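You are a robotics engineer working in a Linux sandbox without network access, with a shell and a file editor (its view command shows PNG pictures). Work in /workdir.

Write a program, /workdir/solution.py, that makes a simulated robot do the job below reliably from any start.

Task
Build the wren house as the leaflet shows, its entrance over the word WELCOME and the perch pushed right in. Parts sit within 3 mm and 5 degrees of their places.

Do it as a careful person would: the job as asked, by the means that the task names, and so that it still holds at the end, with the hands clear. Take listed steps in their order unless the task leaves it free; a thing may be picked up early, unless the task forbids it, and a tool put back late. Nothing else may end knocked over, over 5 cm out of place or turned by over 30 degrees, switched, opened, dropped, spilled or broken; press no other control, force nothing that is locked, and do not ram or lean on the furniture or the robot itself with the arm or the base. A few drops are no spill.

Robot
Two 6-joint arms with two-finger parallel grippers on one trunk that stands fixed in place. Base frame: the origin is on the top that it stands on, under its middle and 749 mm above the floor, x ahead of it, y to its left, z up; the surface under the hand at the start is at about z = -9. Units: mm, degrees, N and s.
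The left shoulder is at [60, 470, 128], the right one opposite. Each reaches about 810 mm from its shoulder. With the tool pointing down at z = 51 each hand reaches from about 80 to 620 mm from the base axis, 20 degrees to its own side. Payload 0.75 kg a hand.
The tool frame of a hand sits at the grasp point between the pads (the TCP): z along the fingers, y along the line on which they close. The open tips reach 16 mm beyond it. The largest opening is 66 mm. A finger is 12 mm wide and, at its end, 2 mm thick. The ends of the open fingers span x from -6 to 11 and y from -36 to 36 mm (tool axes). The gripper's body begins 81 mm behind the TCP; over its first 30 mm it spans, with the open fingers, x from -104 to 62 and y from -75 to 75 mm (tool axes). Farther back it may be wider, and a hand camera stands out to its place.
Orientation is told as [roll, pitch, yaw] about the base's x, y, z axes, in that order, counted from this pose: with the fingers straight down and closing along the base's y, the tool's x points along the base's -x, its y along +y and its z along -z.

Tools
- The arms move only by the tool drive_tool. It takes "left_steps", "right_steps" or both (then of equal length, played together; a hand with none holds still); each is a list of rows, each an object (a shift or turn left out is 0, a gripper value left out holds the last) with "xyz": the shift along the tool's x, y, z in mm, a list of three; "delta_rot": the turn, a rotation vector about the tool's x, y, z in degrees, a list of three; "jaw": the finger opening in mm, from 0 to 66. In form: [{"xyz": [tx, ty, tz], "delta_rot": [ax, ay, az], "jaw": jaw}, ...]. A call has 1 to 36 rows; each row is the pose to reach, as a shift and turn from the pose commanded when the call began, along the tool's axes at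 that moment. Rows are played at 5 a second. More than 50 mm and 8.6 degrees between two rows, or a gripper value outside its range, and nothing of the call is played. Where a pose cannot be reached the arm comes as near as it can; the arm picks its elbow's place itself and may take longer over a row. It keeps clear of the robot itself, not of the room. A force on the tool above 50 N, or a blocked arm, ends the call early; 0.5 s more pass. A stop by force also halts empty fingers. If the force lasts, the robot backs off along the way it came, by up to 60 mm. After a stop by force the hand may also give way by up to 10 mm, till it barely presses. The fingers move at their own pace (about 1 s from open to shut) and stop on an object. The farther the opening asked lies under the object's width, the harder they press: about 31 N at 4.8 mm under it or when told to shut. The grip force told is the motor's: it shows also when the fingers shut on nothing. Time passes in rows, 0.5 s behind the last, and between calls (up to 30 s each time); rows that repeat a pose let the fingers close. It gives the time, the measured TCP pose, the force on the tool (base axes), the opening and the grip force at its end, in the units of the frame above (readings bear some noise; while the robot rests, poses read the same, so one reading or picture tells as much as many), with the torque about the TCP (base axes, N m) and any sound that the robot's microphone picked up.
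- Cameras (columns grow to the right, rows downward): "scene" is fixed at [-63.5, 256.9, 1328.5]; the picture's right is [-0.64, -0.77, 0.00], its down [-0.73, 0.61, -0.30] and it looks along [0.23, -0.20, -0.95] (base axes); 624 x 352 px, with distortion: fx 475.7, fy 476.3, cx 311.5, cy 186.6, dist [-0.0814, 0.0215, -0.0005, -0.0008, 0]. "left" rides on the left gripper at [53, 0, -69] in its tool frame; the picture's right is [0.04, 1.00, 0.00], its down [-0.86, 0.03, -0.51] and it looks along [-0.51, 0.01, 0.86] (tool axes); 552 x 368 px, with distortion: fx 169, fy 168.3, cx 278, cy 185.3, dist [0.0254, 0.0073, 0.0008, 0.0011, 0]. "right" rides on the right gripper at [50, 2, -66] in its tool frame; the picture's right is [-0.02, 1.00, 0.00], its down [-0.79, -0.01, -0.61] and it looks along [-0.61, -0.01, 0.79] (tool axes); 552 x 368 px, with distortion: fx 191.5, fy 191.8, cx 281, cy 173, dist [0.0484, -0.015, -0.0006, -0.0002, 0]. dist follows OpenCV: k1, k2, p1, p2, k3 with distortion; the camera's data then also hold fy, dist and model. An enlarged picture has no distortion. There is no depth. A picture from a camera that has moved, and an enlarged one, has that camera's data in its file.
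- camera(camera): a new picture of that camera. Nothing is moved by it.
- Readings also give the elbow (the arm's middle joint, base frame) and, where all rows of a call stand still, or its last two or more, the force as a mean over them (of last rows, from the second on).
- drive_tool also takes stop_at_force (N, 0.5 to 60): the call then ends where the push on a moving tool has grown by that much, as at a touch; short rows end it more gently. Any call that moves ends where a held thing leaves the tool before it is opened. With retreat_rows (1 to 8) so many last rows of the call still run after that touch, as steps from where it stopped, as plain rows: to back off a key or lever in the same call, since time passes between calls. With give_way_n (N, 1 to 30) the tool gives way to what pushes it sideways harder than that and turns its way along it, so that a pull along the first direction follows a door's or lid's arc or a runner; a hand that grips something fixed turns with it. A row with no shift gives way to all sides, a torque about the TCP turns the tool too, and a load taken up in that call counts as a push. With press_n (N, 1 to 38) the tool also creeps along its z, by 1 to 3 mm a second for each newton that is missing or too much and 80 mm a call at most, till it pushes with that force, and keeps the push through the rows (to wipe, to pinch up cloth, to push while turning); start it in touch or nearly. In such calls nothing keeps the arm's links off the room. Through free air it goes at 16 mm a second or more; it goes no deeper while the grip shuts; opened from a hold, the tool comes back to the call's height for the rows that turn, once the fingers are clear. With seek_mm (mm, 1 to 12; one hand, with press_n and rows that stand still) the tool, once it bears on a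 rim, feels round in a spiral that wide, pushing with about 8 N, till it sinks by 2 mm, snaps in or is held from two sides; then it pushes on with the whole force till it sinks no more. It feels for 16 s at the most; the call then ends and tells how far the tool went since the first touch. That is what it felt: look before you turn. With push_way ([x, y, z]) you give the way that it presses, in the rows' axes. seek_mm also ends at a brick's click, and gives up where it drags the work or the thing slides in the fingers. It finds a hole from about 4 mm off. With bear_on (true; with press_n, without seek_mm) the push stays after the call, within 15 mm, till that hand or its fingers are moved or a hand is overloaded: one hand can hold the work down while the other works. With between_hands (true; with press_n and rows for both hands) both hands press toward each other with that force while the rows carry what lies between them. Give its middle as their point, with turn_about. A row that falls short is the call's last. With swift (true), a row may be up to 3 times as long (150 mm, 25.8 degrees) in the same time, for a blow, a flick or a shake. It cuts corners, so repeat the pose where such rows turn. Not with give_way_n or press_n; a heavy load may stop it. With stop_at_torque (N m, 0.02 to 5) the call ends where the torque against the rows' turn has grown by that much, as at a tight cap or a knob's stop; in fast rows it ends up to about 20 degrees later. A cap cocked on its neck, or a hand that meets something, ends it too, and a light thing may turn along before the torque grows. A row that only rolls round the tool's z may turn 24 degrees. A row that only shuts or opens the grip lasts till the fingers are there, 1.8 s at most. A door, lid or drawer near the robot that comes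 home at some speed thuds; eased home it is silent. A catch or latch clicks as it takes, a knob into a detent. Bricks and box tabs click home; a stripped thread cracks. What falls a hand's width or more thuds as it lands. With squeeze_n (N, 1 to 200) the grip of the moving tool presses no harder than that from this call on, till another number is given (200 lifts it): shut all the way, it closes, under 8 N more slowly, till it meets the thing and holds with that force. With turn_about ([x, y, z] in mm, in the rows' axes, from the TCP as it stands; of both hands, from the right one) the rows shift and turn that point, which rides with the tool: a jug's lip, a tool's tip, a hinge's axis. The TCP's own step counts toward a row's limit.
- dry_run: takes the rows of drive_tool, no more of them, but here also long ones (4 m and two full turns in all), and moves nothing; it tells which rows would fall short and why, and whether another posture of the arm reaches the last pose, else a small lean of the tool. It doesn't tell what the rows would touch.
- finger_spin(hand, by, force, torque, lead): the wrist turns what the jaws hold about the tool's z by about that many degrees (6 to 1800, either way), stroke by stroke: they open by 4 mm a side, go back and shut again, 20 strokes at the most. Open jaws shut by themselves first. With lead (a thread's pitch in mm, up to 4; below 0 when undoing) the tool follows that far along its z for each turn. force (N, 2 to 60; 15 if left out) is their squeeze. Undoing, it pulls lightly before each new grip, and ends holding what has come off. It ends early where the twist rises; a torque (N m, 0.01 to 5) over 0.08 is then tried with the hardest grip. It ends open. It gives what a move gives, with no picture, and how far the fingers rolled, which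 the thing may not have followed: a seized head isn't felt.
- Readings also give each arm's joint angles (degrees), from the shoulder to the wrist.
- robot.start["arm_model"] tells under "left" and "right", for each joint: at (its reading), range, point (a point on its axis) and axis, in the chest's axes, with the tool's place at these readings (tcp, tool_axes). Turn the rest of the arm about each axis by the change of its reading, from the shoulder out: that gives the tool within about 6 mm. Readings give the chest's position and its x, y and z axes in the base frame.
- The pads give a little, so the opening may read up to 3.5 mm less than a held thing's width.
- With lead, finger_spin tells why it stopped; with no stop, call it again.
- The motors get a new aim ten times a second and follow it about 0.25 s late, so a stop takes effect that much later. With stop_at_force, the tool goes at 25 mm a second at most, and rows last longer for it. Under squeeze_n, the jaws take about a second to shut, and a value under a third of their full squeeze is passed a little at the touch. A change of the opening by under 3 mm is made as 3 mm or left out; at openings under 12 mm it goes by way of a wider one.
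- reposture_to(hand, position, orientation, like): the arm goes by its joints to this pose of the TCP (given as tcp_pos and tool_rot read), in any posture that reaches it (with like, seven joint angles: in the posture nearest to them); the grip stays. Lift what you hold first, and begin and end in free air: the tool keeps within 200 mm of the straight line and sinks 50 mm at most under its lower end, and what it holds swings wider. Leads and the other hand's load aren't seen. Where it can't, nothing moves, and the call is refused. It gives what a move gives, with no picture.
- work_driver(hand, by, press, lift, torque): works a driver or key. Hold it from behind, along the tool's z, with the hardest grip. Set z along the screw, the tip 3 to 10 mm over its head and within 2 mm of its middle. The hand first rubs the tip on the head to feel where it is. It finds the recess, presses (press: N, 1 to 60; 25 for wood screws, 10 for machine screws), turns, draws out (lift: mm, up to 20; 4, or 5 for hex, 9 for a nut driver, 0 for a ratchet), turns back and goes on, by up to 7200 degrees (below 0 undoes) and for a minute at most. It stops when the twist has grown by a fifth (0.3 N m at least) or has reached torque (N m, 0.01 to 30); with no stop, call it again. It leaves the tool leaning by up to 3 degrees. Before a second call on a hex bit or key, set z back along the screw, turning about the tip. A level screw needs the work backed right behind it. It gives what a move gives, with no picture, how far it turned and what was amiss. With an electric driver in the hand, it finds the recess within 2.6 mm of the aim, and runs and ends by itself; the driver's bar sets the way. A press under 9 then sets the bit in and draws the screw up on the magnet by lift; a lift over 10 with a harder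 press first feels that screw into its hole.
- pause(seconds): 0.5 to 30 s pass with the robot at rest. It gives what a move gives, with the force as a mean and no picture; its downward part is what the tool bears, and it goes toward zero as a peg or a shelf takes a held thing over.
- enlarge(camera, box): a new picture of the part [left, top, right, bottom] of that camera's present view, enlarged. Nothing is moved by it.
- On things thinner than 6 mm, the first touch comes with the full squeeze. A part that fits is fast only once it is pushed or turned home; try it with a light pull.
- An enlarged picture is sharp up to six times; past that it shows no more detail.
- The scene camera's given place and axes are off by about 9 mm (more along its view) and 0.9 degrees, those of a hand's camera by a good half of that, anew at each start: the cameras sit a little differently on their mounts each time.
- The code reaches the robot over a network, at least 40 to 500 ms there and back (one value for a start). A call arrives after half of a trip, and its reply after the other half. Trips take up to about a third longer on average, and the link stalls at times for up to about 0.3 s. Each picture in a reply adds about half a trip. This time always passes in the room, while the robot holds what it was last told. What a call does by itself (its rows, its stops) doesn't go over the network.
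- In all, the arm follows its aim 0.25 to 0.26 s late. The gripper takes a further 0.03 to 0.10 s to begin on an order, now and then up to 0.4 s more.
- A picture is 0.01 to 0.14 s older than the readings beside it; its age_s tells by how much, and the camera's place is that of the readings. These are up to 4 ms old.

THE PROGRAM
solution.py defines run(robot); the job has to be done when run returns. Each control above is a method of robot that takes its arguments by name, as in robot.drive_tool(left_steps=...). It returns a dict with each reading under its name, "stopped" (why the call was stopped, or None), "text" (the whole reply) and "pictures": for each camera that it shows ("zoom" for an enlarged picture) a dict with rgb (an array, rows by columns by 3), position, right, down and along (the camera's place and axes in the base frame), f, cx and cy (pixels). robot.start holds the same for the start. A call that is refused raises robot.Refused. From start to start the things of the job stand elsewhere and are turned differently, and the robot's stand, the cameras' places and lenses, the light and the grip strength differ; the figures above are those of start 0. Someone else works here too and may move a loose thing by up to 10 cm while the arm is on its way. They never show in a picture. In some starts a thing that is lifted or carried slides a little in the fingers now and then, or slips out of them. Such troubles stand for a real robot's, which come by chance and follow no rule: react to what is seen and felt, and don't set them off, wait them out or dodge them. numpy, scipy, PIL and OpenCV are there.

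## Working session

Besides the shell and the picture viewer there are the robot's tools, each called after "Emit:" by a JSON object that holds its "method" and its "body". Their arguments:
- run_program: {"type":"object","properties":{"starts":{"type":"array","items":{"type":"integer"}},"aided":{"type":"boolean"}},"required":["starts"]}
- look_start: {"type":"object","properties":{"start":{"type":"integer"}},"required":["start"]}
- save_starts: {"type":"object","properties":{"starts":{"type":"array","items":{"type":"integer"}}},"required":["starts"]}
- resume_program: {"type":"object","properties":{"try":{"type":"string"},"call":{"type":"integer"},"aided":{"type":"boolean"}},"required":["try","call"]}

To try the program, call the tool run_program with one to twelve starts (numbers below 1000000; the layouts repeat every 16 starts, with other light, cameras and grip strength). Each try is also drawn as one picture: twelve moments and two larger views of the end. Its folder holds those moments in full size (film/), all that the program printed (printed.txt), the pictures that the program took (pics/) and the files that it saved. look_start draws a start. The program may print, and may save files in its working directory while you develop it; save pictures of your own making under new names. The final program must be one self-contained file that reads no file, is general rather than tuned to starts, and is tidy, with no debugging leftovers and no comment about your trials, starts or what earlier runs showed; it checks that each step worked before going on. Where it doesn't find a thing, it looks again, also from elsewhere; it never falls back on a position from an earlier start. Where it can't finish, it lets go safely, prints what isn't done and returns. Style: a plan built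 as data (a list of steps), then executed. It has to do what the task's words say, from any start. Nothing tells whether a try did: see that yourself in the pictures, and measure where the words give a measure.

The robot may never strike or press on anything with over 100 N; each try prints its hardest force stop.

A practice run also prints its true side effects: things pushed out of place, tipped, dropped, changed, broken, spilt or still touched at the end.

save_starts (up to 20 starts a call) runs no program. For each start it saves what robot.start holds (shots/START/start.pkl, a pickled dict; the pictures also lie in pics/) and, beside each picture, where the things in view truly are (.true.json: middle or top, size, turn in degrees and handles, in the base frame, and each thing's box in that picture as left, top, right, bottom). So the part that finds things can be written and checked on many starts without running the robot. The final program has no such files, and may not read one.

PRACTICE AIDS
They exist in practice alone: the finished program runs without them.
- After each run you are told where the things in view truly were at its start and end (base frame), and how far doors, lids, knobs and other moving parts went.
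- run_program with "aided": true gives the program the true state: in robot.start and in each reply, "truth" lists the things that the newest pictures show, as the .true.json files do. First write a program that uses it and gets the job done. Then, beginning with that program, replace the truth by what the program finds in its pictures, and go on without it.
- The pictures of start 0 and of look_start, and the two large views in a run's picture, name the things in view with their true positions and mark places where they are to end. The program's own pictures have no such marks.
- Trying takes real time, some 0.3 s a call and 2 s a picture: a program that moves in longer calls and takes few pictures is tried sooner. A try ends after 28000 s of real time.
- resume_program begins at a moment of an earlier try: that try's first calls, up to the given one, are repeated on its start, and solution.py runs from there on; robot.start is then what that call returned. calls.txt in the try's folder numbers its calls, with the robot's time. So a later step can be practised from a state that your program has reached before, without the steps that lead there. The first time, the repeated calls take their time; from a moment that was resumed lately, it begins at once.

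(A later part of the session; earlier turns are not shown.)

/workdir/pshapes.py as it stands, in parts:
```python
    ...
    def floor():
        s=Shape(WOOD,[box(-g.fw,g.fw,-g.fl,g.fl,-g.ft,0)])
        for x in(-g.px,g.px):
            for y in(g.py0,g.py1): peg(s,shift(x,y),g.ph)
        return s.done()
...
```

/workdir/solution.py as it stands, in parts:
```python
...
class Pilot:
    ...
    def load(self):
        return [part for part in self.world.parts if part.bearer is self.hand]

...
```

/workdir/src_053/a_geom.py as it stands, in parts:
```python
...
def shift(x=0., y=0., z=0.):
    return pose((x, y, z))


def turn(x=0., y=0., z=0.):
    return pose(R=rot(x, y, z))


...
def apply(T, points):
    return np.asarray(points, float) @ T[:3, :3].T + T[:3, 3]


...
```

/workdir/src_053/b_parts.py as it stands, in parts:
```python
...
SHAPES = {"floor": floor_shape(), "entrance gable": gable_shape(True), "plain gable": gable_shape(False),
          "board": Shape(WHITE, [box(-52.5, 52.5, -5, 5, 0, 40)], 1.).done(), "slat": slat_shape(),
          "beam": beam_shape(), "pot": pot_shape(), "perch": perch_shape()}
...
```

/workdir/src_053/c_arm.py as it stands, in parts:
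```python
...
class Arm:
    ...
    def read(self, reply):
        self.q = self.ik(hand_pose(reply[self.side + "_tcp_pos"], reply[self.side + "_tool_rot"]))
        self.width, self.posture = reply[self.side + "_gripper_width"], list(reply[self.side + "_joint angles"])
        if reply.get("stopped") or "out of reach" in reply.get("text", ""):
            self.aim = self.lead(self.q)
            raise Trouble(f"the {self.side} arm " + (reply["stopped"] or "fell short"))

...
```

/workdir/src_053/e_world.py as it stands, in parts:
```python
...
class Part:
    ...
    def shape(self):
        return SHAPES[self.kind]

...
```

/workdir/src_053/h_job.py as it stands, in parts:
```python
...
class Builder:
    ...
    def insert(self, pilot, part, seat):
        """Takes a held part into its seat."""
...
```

```bash
cd /workdir; cat > dev/endcheck.py <<'E'
import numpy as np,sys
# floor(x,y,z,turn), eg, pg, boards.., slats.., beam, pot, perch
D={
224:dict(f=(254,-7,7),e=(254,-48,71),p=(255,64,71),b=[(200,9,29),(309,7,29),(200,8,69)],s=[(317,7,99),(225,8,123),(284,7,123),(191,9,99)],beam=(255,8,137),pot=(255,8,165),perch=(253,-70,49)),
225:dict(f=(254,6,12),e=(254,-35,76),p=(255,77,76),b=[(200,21,75),(309,21,34),(200,21,34)],s=[(318,21,105),(191,21,105),(225,21,129),(284,21,129)],beam=(254,21,144),pot=(255,21,171),perch=(254,-57,54)),
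227:dict(f=(256,26,7),e=(255,-16,73),p=(256,100,73),b=[(199,42,30),(199,42,72),(312,42,30)],s=[(190,42,103),(286,42,127),(225,42,127),(321,42,103)],beam=(256,42,143),pot=(256,42,171),perch=(255,-39,50)),
228:dict(f=(261,7,7),e=(262,-31,66),p=(260,73,66),b=[(210,20,65),(210,21,28),(312,22,28)],s=[(202,20,93),(234,21,115),(289,22,115),(320,22,93)],beam=(261,21,129),pot=(261,21,154),perch=(263,-51,46)),
229:dict(f=(258,2,7),e=(258,-36,67),p=(259,69,67),b=[(207,16,65),(310,16,27),(207,17,27)],s=[(199,17,93),(286,16,116),(231,16,116),(318,16,93)],beam=(259,16,130),pot=(259,17,155),perch=(258,-57,46)),
231:dict(f=(254,-19,11),e=(254,-63,79),p=(254,57,79),b=[(312,-3,34),(196,-3,34),(196,-3,78)],s=[(322,-3,110),(187,-3,110),(223,-3,135),(286,-3,135)],beam=(254,-3,151),pot=(254,-3,180),perch=(255,-86,55)),
233:dict(f=(260,25,8),e=(261,-18,77),p=(260,102,77),b=[(318,42,32),(202,41,32),(202,41,75)],s=[(328,42,107),(193,42,107),(229,42,133),(292,42,133)],beam=(260,42,149),pot=(260,41,178),perch=(261,-42,53)),
236:dict(f=(254,12,12),e=(254,-27,73),p=(252,80,73),b=[(305,28,33),(201,25,33),(201,25,72),(305,28,72)],s=[(193,25,100),(281,27,123),(313,28,100),(225,26,123)],beam=(253,26,137),pot=(253,26,163),perch=(254,-48,52)),
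238:dict(f=(254,17,8),e=(255,-26,76),p=(252,92,76),b=[(311,34,32),(196,32,32),(196,32,75)],s=[(320,34,106),(186,32,106),(222,32,131),(284,34,131)],beam=(254,33,147),pot=(254,33,176),perch=(255,-49,53)),
239:dict(f=(255,6,11),e=(255,-34,74),p=(256,76,74),b=[(309,21,33),(202,21,73),(202,21,33)],s=[(193,21,102),(285,21,126),(227,21,126),(318,21,102)],beam=(255,21,140),pot=(255,21,167),perch=(256,-55,53)),
}
sys.path.insert(0,'/workdir'); import solution as S
from scipy.optimize import least_squares
seats=[st.seat for st in S.PLAN if st.seat]
def nominal(seat):
    h=S.SHAPES[seat.kind].hull; return S.apply(seat.place,(h.min(0)+h.max(0))/2)
names={'e':'entrance gable','p':'plain gable','b':'board','s':'slat','beam':'beam','pot':'pot','perch':'perch'}
def check(n,d):
    pts=[(names[k],np.array(p,float)) for k in names for p in (d[k] if isinstance(d[k],list) else [d[k]])]
    h=S.SHAPES['floor'].hull; fm=(h.min(0)+h.max(0))/2
    def res(v):
        T=S.shift(*v[:3])@S.turn(z=v[3]); out=[S.apply(T,fm*v[4])-d['f']]
        for k,p in pts: out.append(min((S.apply(T,nominal(s)*v[4])-p for s in seats if s.kind==k),key=np.linalg.norm))
        return np.array(out)
    v=least_squares(lambda v:res(v).ravel(),[*d['f'],0,1]).x; r=res(v); e=np.linalg.norm(r,axis=1)
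    print(n,'scale %.3f'%v[4],'worst %.1f mm (%s)'%(e.max(),(['floor']+[k for k,_ in pts])[e.argmax()]),'perch out by %.1f'%(r[-1,1]-r[1,1]))
if __name__=='__main__':
    for n,d in D.items(): check(n,d)
E
python3 dev/endcheck.py; ls runs/053_start224/pics | tail -9
```

```text
224 scale 1.000 worst 5.8 mm (floor) perch out by 0.5
225 scale 1.006 worst 5.8 mm (beam) perch out by 0.4
227 scale 1.039 worst 6.0 mm (floor) perch out by 0.7
228 scale 0.932 worst 5.4 mm (floor) perch out by -0.0
229 scale 0.943 worst 5.9 mm (floor) perch out by 0.7
231 scale 1.072 worst 6.4 mm (floor) perch out by -0.0
233 scale 1.074 worst 6.2 mm (beam) perch out by 0.9
236 scale 0.957 worst 5.5 mm (floor) perch out by 0.4
238 scale 1.059 worst 5.9 mm (beam) perch out by 0.2
239 scale 0.986 worst 5.3 mm (floor) perch out by -0.2
958_zoom.png
966_zoom.json
966_zoom.png
967_zoom.json
967_zoom.png
972_zoom.json
972_zoom.png
973_zoom.json
973_zoom.png
```

```bash
cd /workdir; cat src/b_parts.py | sed -n 1,95p; python3 - <<'E'
import solution as S, numpy as np
for k,s in S.SHAPES.items(): print(k, s.hull.min(0).round(1), s.hull.max(0).round(1), '| skin', s.skin.min(0).round(1), s.skin.max(0).round(1))
import json,glob
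f=sorted(glob.glob('shots/*/pics/*scene.true.json')+glob.glob('shots/*/*scene.true.json'))[:1]
print(f)
for t in (json.load(open(f[0])) if f else []): print(str(t)[:170])
E
```

```text
# ---------------------------------------------------------------- the kit, at its nominal size

WOOD, RED, WHITE, GREEN, YELLOW, TABLE, DOWEL, METAL = range(8)
FLOOR_THICKNESS, FLOOR_PEG_HEIGHT, PEG_HEIGHT, PEG_RADIUS = 18., 14., 12., 3.
MIDDLE, HALF_SPAN = 15., 56.6           # the gables stand this far either side of the house's middle
APEX, PITCH = 128., 35.
UPPER_PEG, LOWER_PEG = 31.75, 72.55     # along the slope, from the apex
PERCH_HEIGHT, TENON = 40., 15.
FLOOR_PEGS = [(x, MIDDLE + y) for x in (-30., 30.) for y in (-HALF_SPAN, HALF_SPAN)]


def on_slope(side, distance):
    return shift(z=APEX) @ turn(y=side * PITCH) @ shift(x=side * distance)


def add_peg(shape, T, height=PEG_HEIGHT):
    shape.add_lathe(T, [(PEG_RADIUS, 0), (PEG_RADIUS, height - 1.5), (PEG_RADIUS - 1.2, height)], DOWEL, True, 24)


def floor_shape():
    """Origin in the middle of the top; WELCOME is on the -y edge, the one farther from the pegs."""
    shape = Shape(WOOD, [box(-80, 80, -90, 90, -FLOOR_THICKNESS, 0)], 2.)
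    for x, y in FLOOR_PEGS:
        add_peg(shape, shift(x, y), FLOOR_PEG_HEIGHT)
    return shape.done()


def gable_shape(entrance):
    """Origin in the middle of the foot; the grooves are on the +y face."""
    def strip(x0, x1, back):
        return [(x, y, z) for x in (x0, x1) for y in (-8, back) for z in (0, APEX - abs(x) * np.tan(np.radians(PITCH)))]

    pieces = [box(-7.35, 7.35, -8, 8, 0, 112)]
    for k in (-1, 1):
        pieces += [strip(k * 7.35, k * 48.6, 8), strip(k * 48.6, k * 59.4, 3.1), strip(k * 59.4, k * 66, 8)]
    shape = Shape(RED, pieces)
    for k in (-1, 1):
        for distance in (UPPER_PEG, LOWER_PEG):
            add_peg(shape, on_slope(k, distance))
        if entrance:
            for z, radius in [(78, 14), (PERCH_HEIGHT, 4)] + [(78, 21)] * (k > 0):
                shape.add_circle(shift(z=z) @ turn(x=90 * k), radius, 8, (0, 1), (0, 1), RED)
    return shape.done()


def slat_shape():
    shape = Shape(GREEN, [box(-20, 20, -80, 80, 0, 9)])
    for y in (-HALF_SPAN, HALF_SPAN):
        shape.add_circle(shift(y=y), 3.6, 9, (0, 1), (0, 1), GREEN)
    return shape.done()


def beam_shape():
    cuts = [-80, -65.4, -47.6, 47.6, 65.4, 80]
    shape = Shape(WHITE, [box(cuts[k], cuts[k + 1], -7, 7, 5 * (k % 2), 30) for k in range(5)])
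    add_peg(shape, shift(z=30))
    return shape.done()


def pot_shape():
    shape = Shape(RED)
    shape.add_lathe(pose(), [(12, 0), (9.65, 31), (12, 31), (12, 36)], RED)
    shape.add_circle(pose(), 7, 36, (0, 1), (0, 1), RED)
    return shape.done()


def perch_shape():
    """Origin at the shoulder; the thin end points along +z."""
    shape = Shape(YELLOW)
    shape.add_lathe(pose(), [(5, -42), (6, -41), (6, 0), (4, 0), (4, TENON - 1.5), (3, TENON)], YELLOW)
    return shape.done()


SHAPES = {"floor": floor_shape(), "entrance gable": gable_shape(True), "plain gable": gable_shape(False),
          "board": Shape(WHITE, [box(-52.5, 52.5, -5, 5, 0, 40)], 1.).done(), "slat": slat_shape(),
          "beam": beam_shape(), "pot": pot_shape(), "perch": perch_shape()}
GABLES, ROUND = ("plain gable", "entrance gable"), ("pot", "perch")
WALLS, RAIL_HEIGHT = (*GABLES, "board"), 13.

# The gripper in its tool frame. Finger sections are (z, from x, to x, from y, to y), y counted from the pad.
FINGERTIP = np.array([2.7, 0., 16.3])
FINGER_SECTIONS = [(16.3, -2., 7.7, 0.2, 1.5), (-32., -14.7, 19.4, 3.6, 20.6), (-60., -22., 26., 4., 24.)]


def finger_shape(side):
    sections = [box(x0, x1, side * y0, side * y1, z, z)[::2] for z, x0, x1, y0, y1 in FINGER_SECTIONS]
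    return Shape(METAL, [np.vstack(pair) for pair in zip(sections, sections[1:])]).done()


FINGERS = {side: finger_shape(side) for side in (-1, 1)}
PALM = Shape(METAL, [box(-17, 20, -60, 60, -81, -60), box(-33, 27, -75, 75, -108, -81), box(36, 68, -20, 20, -94, -63),
                     box(-115, -33, -22, 22, -150, -102), box(-35, 35, -35, 35, -225, -108)]).done()
FOREARM = Shape(METAL, [box(-32, 32, -36, 36, -30, 320)]).done()
floor [-80. -90. -18.] [80. 90.  0.] | skin [-80. -90. -18.] [80.  90.  12.5]
entrance gable [-66.  -8.   0.] [ 66.    8.  122.9] | skin [-67.9  -8.    0. ] [ 67.9   8.  122.9]
plain gable [-66.  -8.   0.] [ 66.    8.  122.9] | skin [-67.9  -8.    0. ] [ 67.9   8.  122.9]
board [-52.5  -5.    0. ] [52.5  5.  40. ] | skin [-52.5  -5.    0. ] [52.5  5.  40. ]
slat [-20. -80.   0.] [20. 80.  9.] | skin [-20. -80.   0.] [20. 80.  9.]
beam [-80.  -7.   0.] [80.  7. 30.] | skin [-80.  -7.   0.] [80.   7.  40.5]
pot [-12.  -11.4   0. ] [12.  11.4 36. ] | skin [-12. -12.   0.] [12. 12. 36.]
perch [ -6.   -5.7 -42. ] [ 6.   5.7 15. ] | skin [ -6.  -6. -42.] [ 6.  6. 15.]
['shots/0/pics/000_scene.true.json']
time_s
things
```

```bash
cd /workdir; python3 - <<'E'
import json
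for t in json.load(open('shots/0/pics/000_scene.true.json'))['things']:
    if any(k in str(t) for k in ('floor','beam')): print(str(t)[:170])
E
python3 - <<'E'
s=open('/workdir/dev/endcheck.py').read()
s=s.replace("(h.min(0)+h.max(0))/2)","(h.min(0)+h.max(0))/2+(0,0,S.PEG_HEIGHT/2*(seat.kind=='beam')))").replace("fm=(h.min(0)+h.max(0))/2","fm=(h.min(0)+h.max(0))/2+(0,0,S.FLOOR_PEG_HEIGHT/2)")
open('/workdir/dev/endcheck.py','w').write(s)
E
python3 dev/endcheck.py
cat > dev/endpics.py <<'E'
import sys,glob,cv2,numpy as np
rows=[]
for d in sys.argv[2:]:
    fs=sorted(glob.glob(d+'/pics/*.png'),key=lambda f:int(f.split('/')[-1].split('_')[0]))[-4:]
    r=[]
    for f in fs:
        im=cv2.imread(f); k=min(400/im.shape[1],300/im.shape[0]); im=cv2.resize(im,None,fx=k,fy=k,interpolation=cv2.INTER_AREA)
        c=np.zeros((300,400,3),np.uint8); c[:im.shape[0],:im.shape[1]]=im[:300,:400]
        cv2.putText(c,d.split('start')[1],(4,20),0,0.7,(0,255,255),2); r.append(c)
    rows.append(np.hstack(r))
cv2.imwrite(sys.argv[1],np.vstack(rows))
E
python3 dev/endpics.py pics/e1.png $(ls -d runs/053_* | head -5); python3 dev/endpics.py pics/e2.png $(ls -d runs/053_* | tail -5)
```

```text
{'name': 'wren house floor', 'centre': [334.0, -75.0, 7.0], 'size': [161.0, 181.0, 32.0], 'yaw': -94.0, 'tilt': 0, 'foot_top_z': [-9.0, 23.0], 'box': [279, 121, 349, 196]
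{'name': 'ridge beam', 'centre': [200.0, -263.0, 20.0], 'size': [161.0, 14.0, 42.0], 'yaw': 88.0, 'tilt': 0, 'foot_top_z': [-1.0, 41.0], 'box': [364, 132, 408, 169]}
224 scale 1.005 worst 1.2 mm (slat) perch out by 0.4
225 scale 1.011 worst 1.4 mm (plain gable) perch out by 0.3
227 scale 1.044 worst 1.2 mm (entrance gable) perch out by 0.6
228 scale 0.937 worst 1.3 mm (plain gable) perch out by -0.1
229 scale 0.947 worst 1.3 mm (entrance gable) perch out by 0.6
231 scale 1.077 worst 1.5 mm (perch) perch out by -0.2
233 scale 1.079 worst 1.4 mm (entrance gable) perch out by 0.8
236 scale 0.961 worst 1.0 mm (perch) perch out by 0.4
238 scale 1.064 worst 1.5 mm (slat) perch out by 0.1
239 scale 0.991 worst 1.4 mm (perch) perch out by -0.3
```

View /workdir/pics/e1.png

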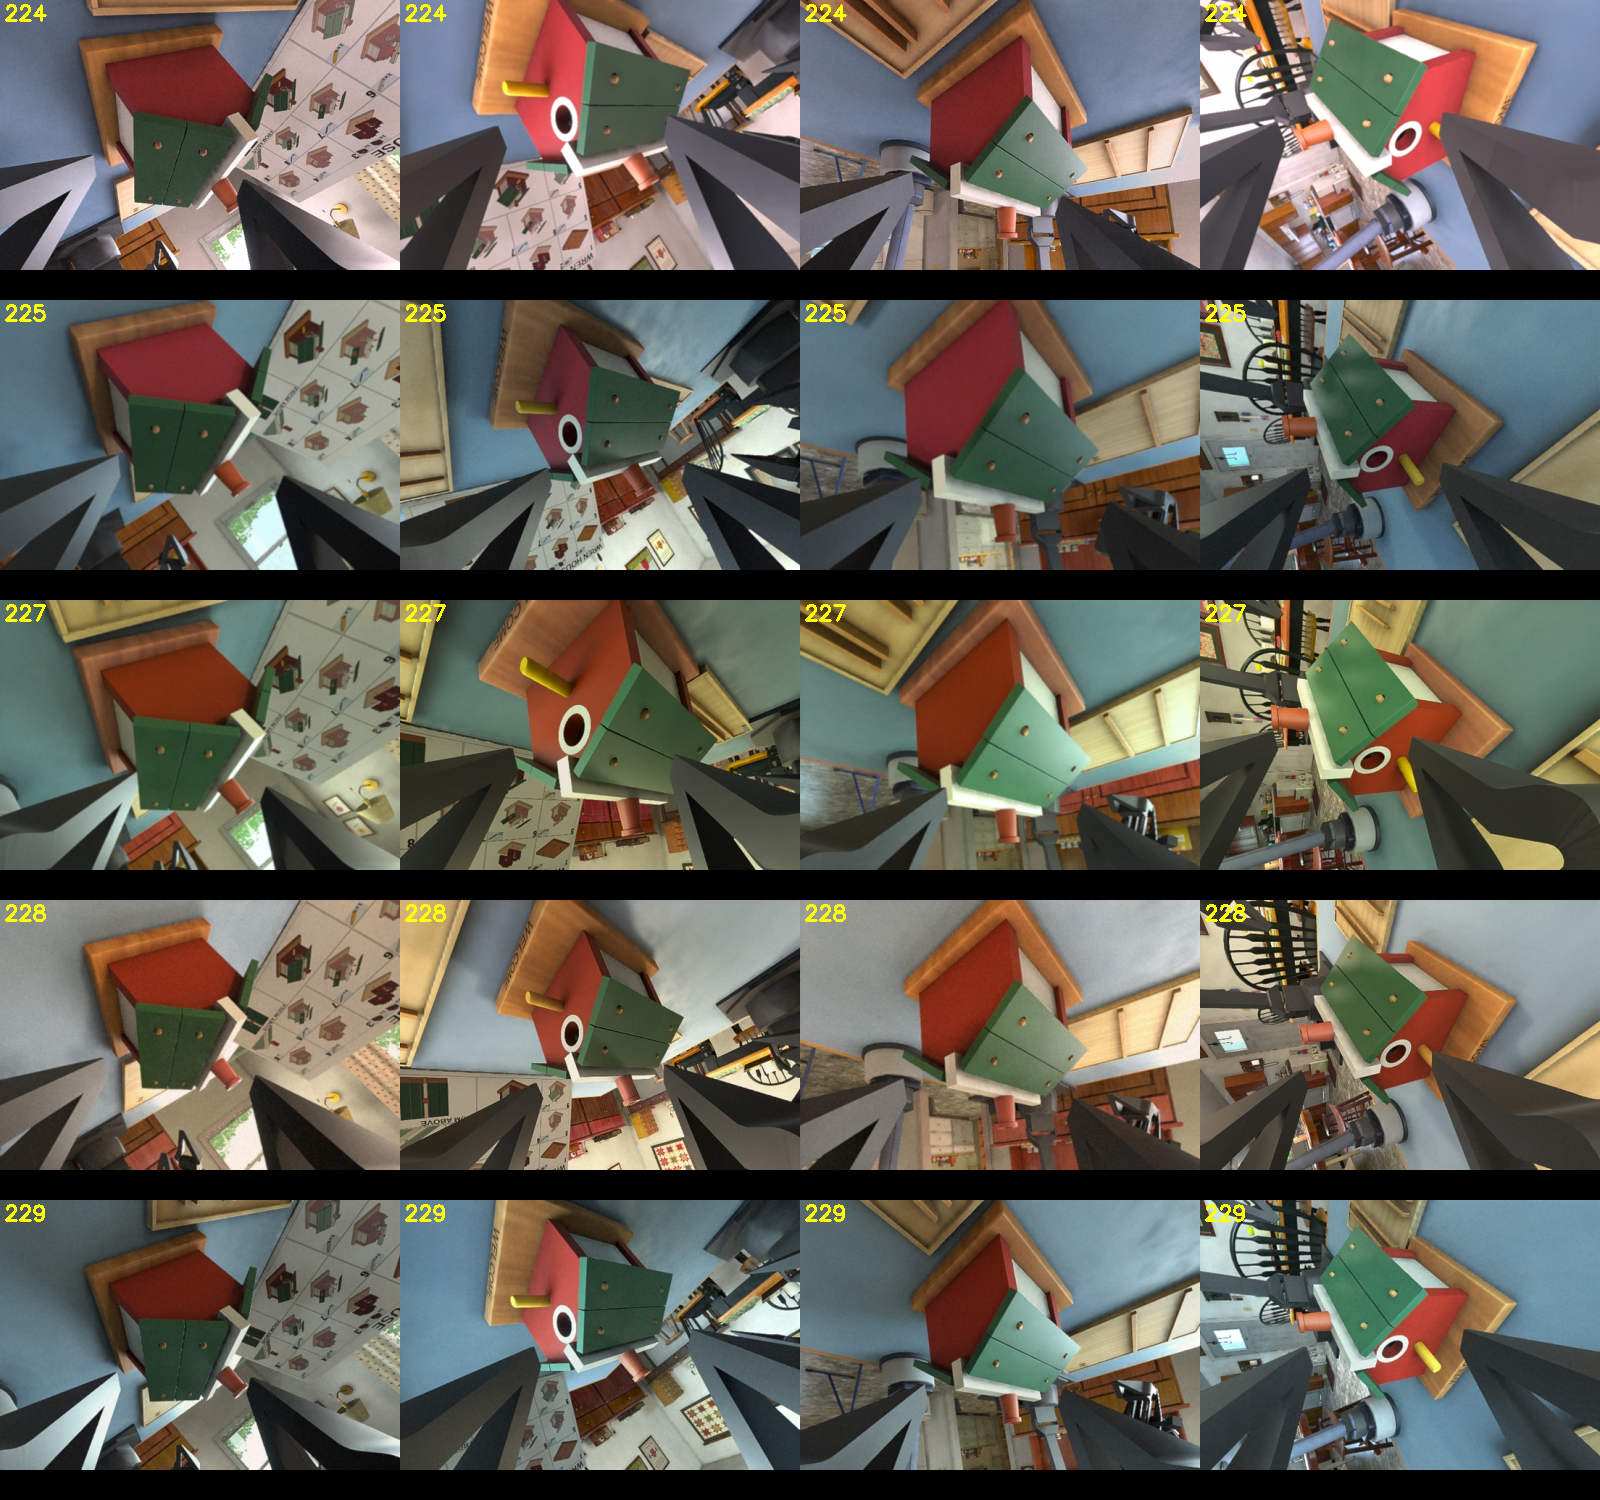

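View /workdir/pics/e2.png

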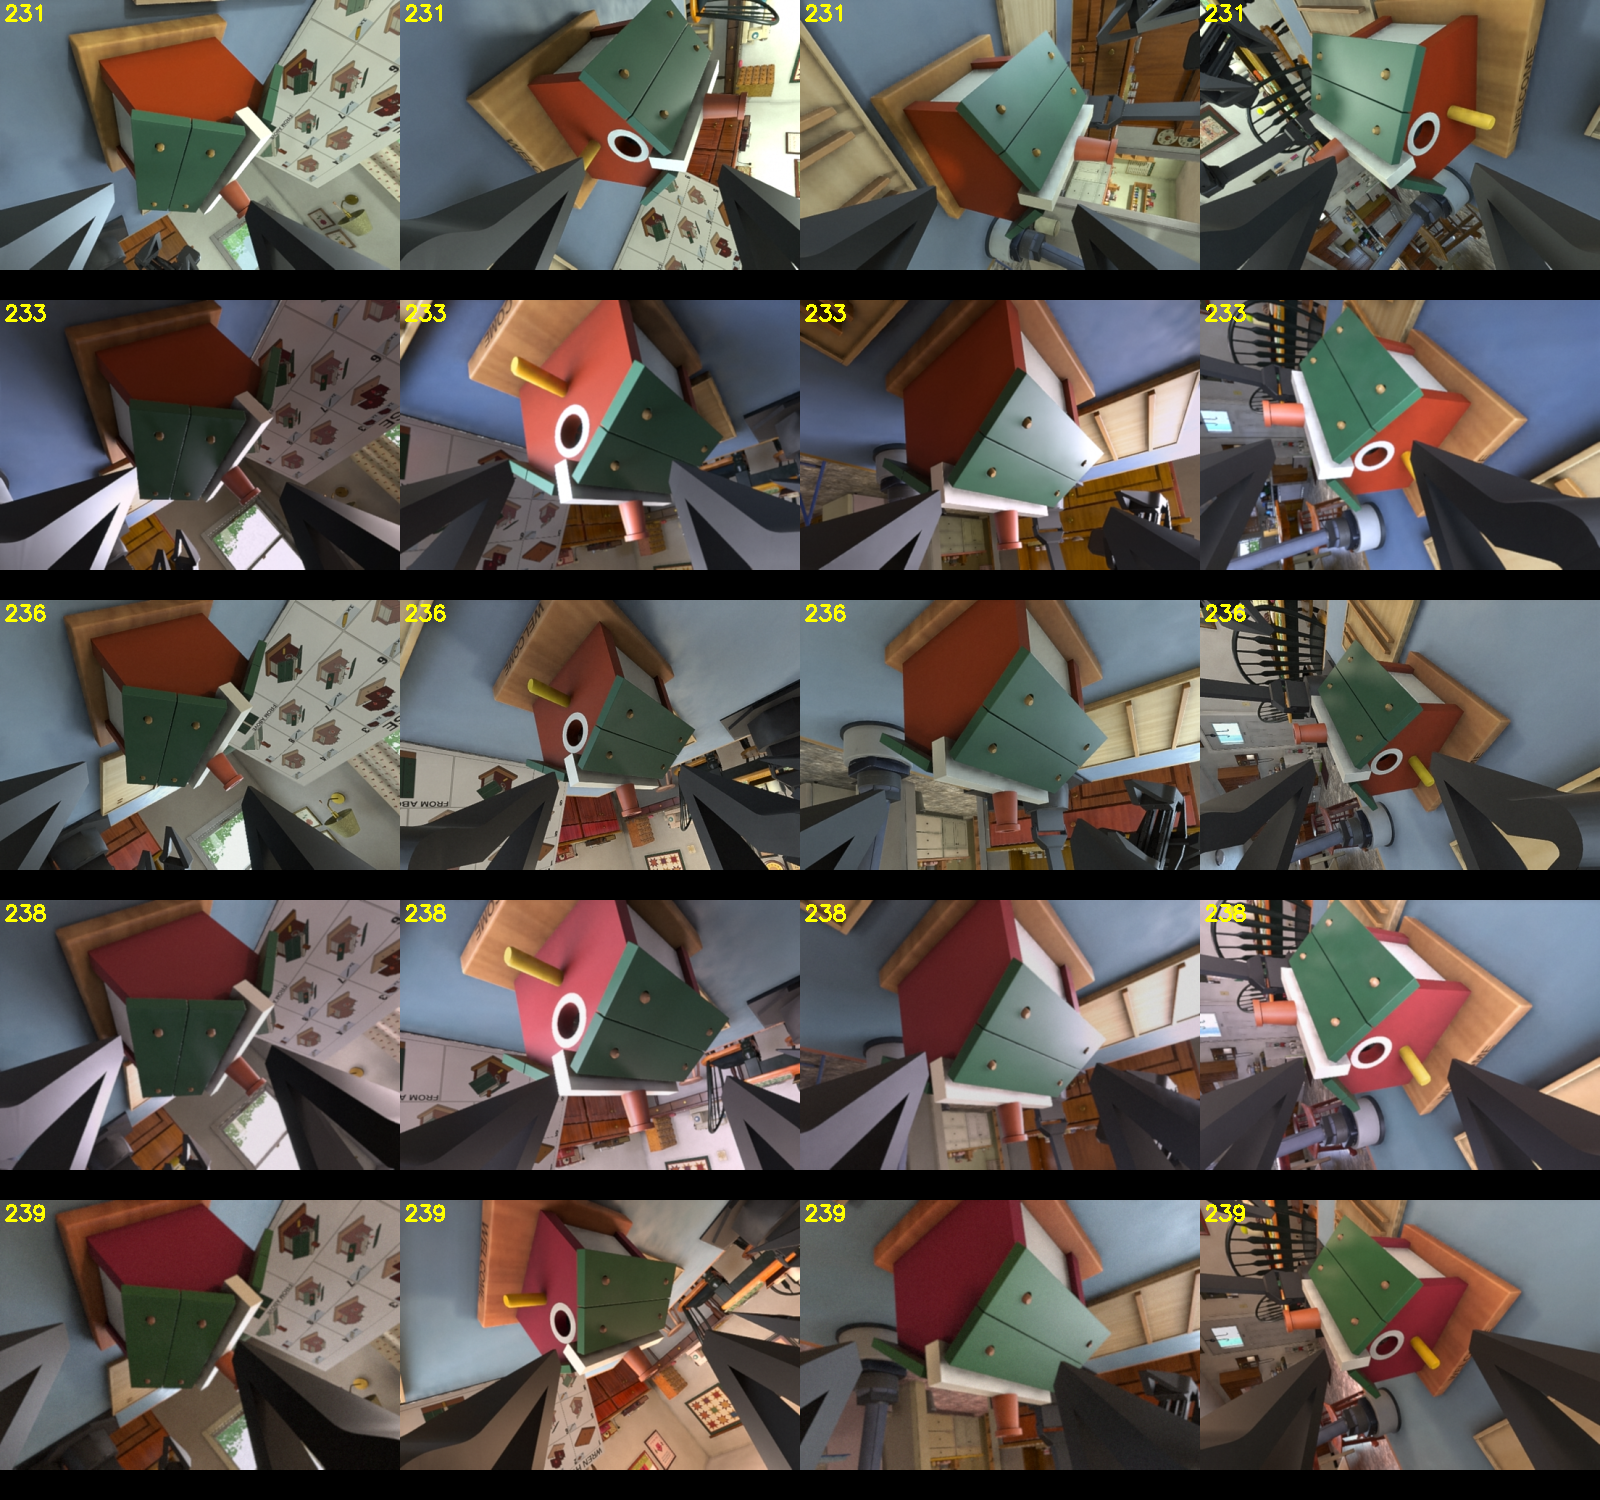

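Emit:
{"method": "run_program", "body": {"starts": [226,230,232,234,235,237]}}

```text
start 226: the program ran to its end; ended at 1255 s after 888 calls; force stops 0; side effects: none; picture: runs/054_start226/film.png
truly, at the start (base frame, mm): wren house floor middle [369.0, -56.0, 8.0], turned -84.0 degrees; entrance gable middle [349.0, 233.0, 63.0], turned 97.0 degrees; plain gable middle [414.0, 241.0, 63.0], turned -83.0 degrees; side board middle [271.0, 289.0, 20.0], turned 97.0 degrees; side board middle [286.0, 160.0, 20.0], turned 97.0 degrees; side board middle [210.0, 282.0, 20.0], turned -83.0 degrees; side board middle [225.0, 153.0, 20.0], turned -83.0 degrees; roof slat middle [428.0, -175.0, 13.0], turned 88.0 degrees; roof slat middle [436.0, -256.0, 13.0], turned -85.0 degrees; roof slat middle [459.0, -321.0, 13.0], turned 101.0 degrees; roof slat middle [467.0, -383.0, 13.0], turned 98.0 degrees; ridge beam middle [274.0, -282.0, 22.0], turned 96.0 degrees; chimney pot middle [334.0, -294.0, 19.0], turned -141.0 degrees; perch middle [318.0, -397.0, 7.0], turned 95.0 degrees; wall rack middle [313.0, 229.0, 2.0], turned -83.0 degrees; roof rack middle [381.0, -297.0, 0.0], turned -80.0 degrees
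truly, at the end (base frame, mm): wren house floor middle [261.0, -23.0, 8.0], turned 0.0 degrees; entrance gable middle [261.0, -64.0, 73.0], turned 0.0 degrees; plain gable middle [261.0, 48.0, 73.0], turned 180.0 degrees; side board middle [316.0, -8.0, 31.0], turned -90.0 degrees; side board middle [206.0, -8.0, 71.0], turned -90.0 degrees; side board middle [206.0, -8.0, 31.0], turned -90.0 degrees; roof slat middle [198.0, -8.0, 101.0], turned 0.0 degrees; roof slat middle [325.0, -8.0, 101.0], turned 0.0 degrees; roof slat middle [232.0, -8.0, 125.0], turned 180.0 degrees; roof slat middle [291.0, -8.0, 125.0], turned 0.0 degrees; ridge beam middle [261.0, -8.0, 140.0], turned 90.0 degrees; chimney pot middle [261.0, -8.0, 168.0], turned 73.0 degrees; perch middle [261.0, -86.0, 51.0], turned 0.0 degrees; roof rack middle [381.0, -297.0, 0.0], turned -80.0 degrees; wall rack middle [313.0, 229.0, 2.0], turned -83.0 degrees

start 230: the program ran to its end; ended at 1249 s after 900 calls; force stops 0; side effects: none; picture: runs/054_start230/film.png
truly, at the start (base frame, mm): wren house floor middle [395.0, 16.0, 12.0], turned -169.0 degrees; entrance gable middle [458.0, 302.0, 66.0], turned 91.0 degrees; plain gable middle [393.0, 301.0, 66.0], turned 90.0 degrees; side board middle [344.0, 316.0, 24.0], turned -88.0 degrees; side board middle [324.0, 237.0, 24.0], turned 90.0 degrees; side board middle [263.0, 364.0, 24.0], turned -90.0 degrees; side board middle [264.0, 236.0, 24.0], turned -90.0 degrees; roof slat middle [430.0, -155.0, 17.0], turned 93.0 degrees; roof slat middle [430.0, -215.0, 17.0], turned 90.0 degrees; roof slat middle [422.0, -287.0, 17.0], turned 77.0 degrees; roof slat middle [430.0, -351.0, 17.0], turned 73.0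 degrees; ridge beam middle [254.0, -209.0, 25.0], turned 98.0 degrees; chimney pot middle [288.0, -142.0, 22.0], turned -49.0 degrees; perch middle [274.0, -328.0, 10.0], turned -93.0 degrees; wall rack middle [358.0, 301.0, 6.0], turned -90.0 degrees; roof rack middle [366.0, -244.0, 4.0], turned -90.0 degrees
truly, at the end (base frame, mm): wren house floor middle [254.0, 12.0, 12.0], turned 1.0 degrees; entrance gable middle [255.0, -29.0, 76.0], turned 1.0 degrees; plain gable middle [253.0, 82.0, 76.0], turned -179.0 degrees; side board middle [308.0, 28.0, 34.0], turned -89.0 degrees; side board middle [200.0, 26.0, 75.0], turned 91.0 degrees; side board middle [200.0, 26.0, 34.0], turned -89.0 degrees; roof slat middle [225.0, 26.0, 128.0], turned 1.0 degrees; roof slat middle [284.0, 27.0, 128.0], turned -179.0 degrees; roof slat middle [191.0, 26.0, 104.0], turned 1.0 degrees; roof slat middle [317.0, 28.0, 104.0], turned 1.0 degrees; ridge beam middle [254.0, 27.0, 143.0], turned -89.0 degrees; chimney pot middle [254.0, 26.0, 170.0], turned -64.0 degrees; perch middle [256.0, -50.0, 54.0], turned 1.0 degrees; wall rack middle [358.0, 301.0, 6.0], turned -90.0 degrees; roof rack middle [367.0, -245.0, 4.0], turned -90.0 degrees

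start 232: the program ran to its end; ended at 1262 s after 1015 calls; force stops 0; side effects: none; picture: runs/054_start232/film.png
truly, at the start (base frame, mm): wren house floor middle [437.0, -15.0, 8.0], turned 176.0 degrees; entrance gable middle [384.0, 269.0, 59.0], turned 95.0 degrees; plain gable middle [446.0, 275.0, 59.0], turned -85.0 degrees; side board middle [313.0, 324.0, 19.0], turned 95.0 degrees; side board middle [324.0, 203.0, 19.0], turned 95.0 degrees; side board middle [256.0, 319.0, 19.0], turned -85.0 degrees; side board middle [267.0, 198.0, 19.0], turned -85.0 degrees; roof slat middle [454.0, -168.0, 14.0], turned 98.0 degrees; roof slat middle [469.0, -222.0, 14.0], turned 101.0 degrees; roof slat middle [478.0, -302.0, 14.0], turned 88.0 degrees; roof slat middle [474.0, -383.0, 14.0], turned -76.0 degrees; ridge beam middle [255.0, -252.0, 13.0], turned 95.0 degrees; chimney pot middle [349.0, -193.0, 18.0], turned 50.0 degrees; perch middle [325.0, -353.0, 7.0], turned 83.0 degrees; wall rack middle [351.0, 266.0, 2.0], turned -85.0 degrees; roof rack middle [408.0, -271.0, 1.0], turned -83.0 degrees
truly, at the end (base frame, mm): wren house floor middle [254.0, 10.0, 8.0], turned 0.0 degrees; entrance gable middle [254.0, -29.0, 68.0], turned 0.0 degrees; plain gable middle [254.0, 77.0, 68.0], turned -180.0 degrees; side board middle [203.0, 24.0, 29.0], turned 90.0 degrees; side board middle [306.0, 24.0, 29.0], turned -90.0 degrees; side board middle [203.0, 24.0, 67.0], turned 90.0 degrees; side board middle [306.0, 24.0, 67.0], turned 90.0 degrees; roof slat middle [226.0, 24.0, 117.0], turned -179.0 degrees; roof slat middle [282.0, 24.0, 117.0], turned -179.0 degrees; roof slat middle [314.0, 25.0, 95.0], turned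 -179.0 degrees; roof slat middle [194.0, 23.0, 95.0], turned -179.0 degrees; ridge beam middle [254.0, 24.0, 131.0], turned 90.0 degrees; chimney pot middle [254.0, 24.0, 157.0], turned 111.0 degrees; perch middle [255.0, -49.0, 48.0], turned 1.0 degrees; wall rack middle [351.0, 266.0, 2.0], turned -85.0 degrees; roof rack middle [408.0, -269.0, 1.0], turned -84.0 degrees

start 234: the program ran to its end; ended at 1364 s after 1046 calls; force stops 0; side effects: none; picture: runs/054_start234/film.png
truly, at the start (base frame, mm): wren house floor middle [350.0, 12.0, 16.0], turned -88.0 degrees; entrance gable middle [391.0, 300.0, 69.0], turned 83.0 degrees; plain gable middle [455.0, 292.0, 69.0], turned -97.0 degrees; side board middle [395.0, 189.0, 28.0], turned -16.0 degrees; side board middle [314.0, 245.0, 28.0], turned 83.0 degrees; side board middle [269.0, 379.0, 28.0], turned -97.0 degrees; side board middle [254.0, 252.0, 28.0], turned -97.0 degrees; roof slat middle [386.0, -136.0, 21.0], turned 77.0 degrees; roof slat middle [365.0, -207.0, 21.0], turned 92.0 degrees; roof slat middle [368.0, -270.0, 21.0], turned 97.0 degrees; roof slat middle [321.0, -334.0, 21.0], turned 88.0 degrees; ridge beam middle [201.0, -182.0, 29.0], turned 83.0 degrees; chimney pot middle [228.0, -256.0, 26.0], turned 118.0 degrees; perch middle [188.0, -295.0, 14.0], turned 89.0 degrees; roof rack middle [298.0, -233.0, 8.0], turned -97.0 degrees; wall rack middle [356.0, 304.0, 10.0], turned -97.0 degrees
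truly, at the end (base frame, mm): wren house floor middle [253.0, 46.0, 16.0], turned 0.0 degrees; entrance gable middle [253.0, 5.0, 79.0], turned 0.0 degrees; plain gable middle [254.0, 116.0, 79.0], turned 180.0 degrees; side board middle [307.0, 61.0, 38.0], turned 90.0 degrees; side board middle [199.0, 61.0, 38.0], turned -90.0 degrees; side board middle [199.0, 61.0, 78.0], turned 90.0 degrees; roof slat middle [316.0, 60.0, 107.0], turned 179.0 degrees; roof slat middle [190.0, 61.0, 107.0], turned 179.0 degrees; roof slat middle [224.0, 61.0, 131.0], turned 179.0 degrees; roof slat middle [282.0, 61.0, 131.0], turned 179.0 degrees; ridge beam middle [253.0, 61.0, 146.0], turned 89.0 degrees; chimney pot middle [254.0, 61.0, 173.0], turned 101.0 degrees; perch middle [252.0, -16.0, 57.0], turned 0.0 degrees; wall rack middle [356.0, 304.0, 10.0], turned -97.0 degrees; roof rack middle [295.0, -239.0, 8.0], turned -98.0 degrees
Setback at 'lay the floor within reach of both hands': the floor isn't where it was

start 235: the program ran to its end; ended at 1311 s after 1003 calls; force stops 0; side effects: none; picture: runs/054_start235/film.png
truly, at the start (base frame, mm): wren house floor middle [353.0, 23.0, 12.0], turned -92.0 degrees; entrance gable middle [391.0, 300.0, 65.0], turned 89.0 degrees; plain gable middle [456.0, 299.0, 65.0], turned -91.0 degrees; side board middle [322.0, 365.0, 24.0], turned 89.0 degrees; side board middle [387.0, 189.0, 24.0], turned -10.0 degrees; side board middle [262.0, 366.0, 24.0], turned -91.0 degrees; side board middle [260.0, 238.0, 24.0], turned -91.0 degrees; roof slat middle [416.0, -151.0, 16.0], turned -84.0 degrees; roof slat middle [410.0, -216.0, 16.0], turned 89.0 degrees; roof slat middle [400.0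, -273.0, 16.0], turned 93.0 degrees; roof slat middle [414.0, -345.0, 16.0], turned 94.0 degrees; ridge beam middle [227.0, -219.0, 24.0], turned 96.0 degrees; chimney pot middle [298.0, -202.0, 21.0], turned 119.0 degrees; perch middle [259.0, -330.0, 9.0], turned 81.0 degrees; roof rack middle [343.0, -245.0, 3.0], turned -91.0 degrees; wall rack middle [356.0, 300.0, 6.0], turned -91.0 degrees
truly, at the end (base frame, mm): wren house floor middle [258.0, 9.0, 12.0], turned 0.0 degrees; entrance gable middle [258.0, -32.0, 75.0], turned 0.0 degrees; plain gable middle [257.0, 79.0, 75.0], turned -180.0 degrees; side board middle [204.0, 23.0, 74.0], turned -90.0 degrees; side board middle [204.0, 23.0, 34.0], turned -89.0 degrees; side board middle [312.0, 24.0, 34.0], turned 90.0 degrees; roof slat middle [195.0, 23.0, 104.0], turned 0.0 degrees; roof slat middle [229.0, 23.0, 127.0], turned 0.0 degrees; roof slat middle [287.0, 24.0, 127.0], turned 0.0 degrees; roof slat middle [321.0, 24.0, 104.0], turned 0.0 degrees; ridge beam middle [258.0, 24.0, 142.0], turned 90.0 degrees; chimney pot middle [258.0, 24.0, 169.0], turned 178.0 degrees; perch middle [258.0, -54.0, 54.0], turned 0.0 degrees; wall rack middle [356.0, 300.0, 6.0], turned -91.0 degrees; roof rack middle [342.0, -250.0, 3.0], turned -91.0 degrees

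start 237: the program ran to its end; ended at 1127 s after 927 calls; force stops 0; side effects: none; picture: runs/054_start237/film.png
truly, at the start (base frame, mm): wren house floor middle [369.0, 15.0, 15.0], turned -93.0 degrees; entrance gable middle [401.0, 307.0, 71.0], turned 91.0 degrees; plain gable middle [468.0, 308.0, 71.0], turned -89.0 degrees; side board middle [327.0, 372.0, 28.0], turned 91.0 degrees; side board middle [329.0, 239.0, 28.0], turned 92.0 degrees; side board middle [265.0, 371.0, 28.0], turned -89.0 degrees; side board middle [267.0, 238.0, 28.0], turned -89.0 degrees; roof slat middle [433.0, -111.0, 18.0], turned -69.0 degrees; roof slat middle [428.0, -193.0, 18.0], turned 90.0 degrees; roof slat middle [443.0, -267.0, 18.0], turned -90.0 degrees; roof slat middle [459.0, -339.0, 18.0], turned 79.0 degrees; ridge beam middle [264.0, -193.0, 28.0], turned 92.0 degrees; chimney pot middle [312.0, -190.0, 25.0], turned -31.0 degrees; perch middle [275.0, -357.0, 12.0], turned 83.0 degrees; roof rack middle [379.0, -233.0, 6.0], turned -89.0 degrees; wall rack middle [365.0, 306.0, 9.0], turned -89.0 degrees
truly, at the end (base frame, mm): wren house floor middle [250.0, 40.0, 15.0], turned 1.0 degrees; entrance gable middle [250.0, -2.0, 81.0], turned 1.0 degrees; plain gable middle [249.0, 113.0, 81.0], turned -179.0 degrees; side board middle [306.0, 56.0, 38.0], turned 91.0 degrees; side board middle [193.0, 55.0, 80.0], turned 91.0 degrees; side board middle [193.0, 55.0, 38.0], turned 91.0 degrees; roof slat middle [315.0, 56.0, 111.0], turned 1.0 degrees; roof slat middle [184.0, 55.0, 111.0], turned -179.0 degrees; roof slat middle [280.0, 56.0, 135.0], turned -179.0 degrees; roof slat middle [219.0, 55.0, 135.0],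 turned 1.0 degrees; ridge beam middle [250.0, 55.0, 150.0], turned 91.0 degrees; chimney pot middle [250.0, 55.0, 178.0], turned 29.0 degrees; perch middle [250.0, -25.0, 59.0], turned 1.0 degrees; wall rack middle [365.0, 306.0, 9.0], turned -89.0 degrees; roof rack middle [378.0, -235.0, 6.0], turned -90.0 degrees
```

```bash
cd /workdir; for d in runs/054_*; do echo "== $d"; cat $d/printed.txt | cut -c1-200; done
```

```text
== runs/054_start226
== runs/054_start230
== runs/054_start232
== runs/054_start234
Setback at 'lay the floor within reach of both hands': the floor isn't where it was
== runs/054_start235
== runs/054_start237
```

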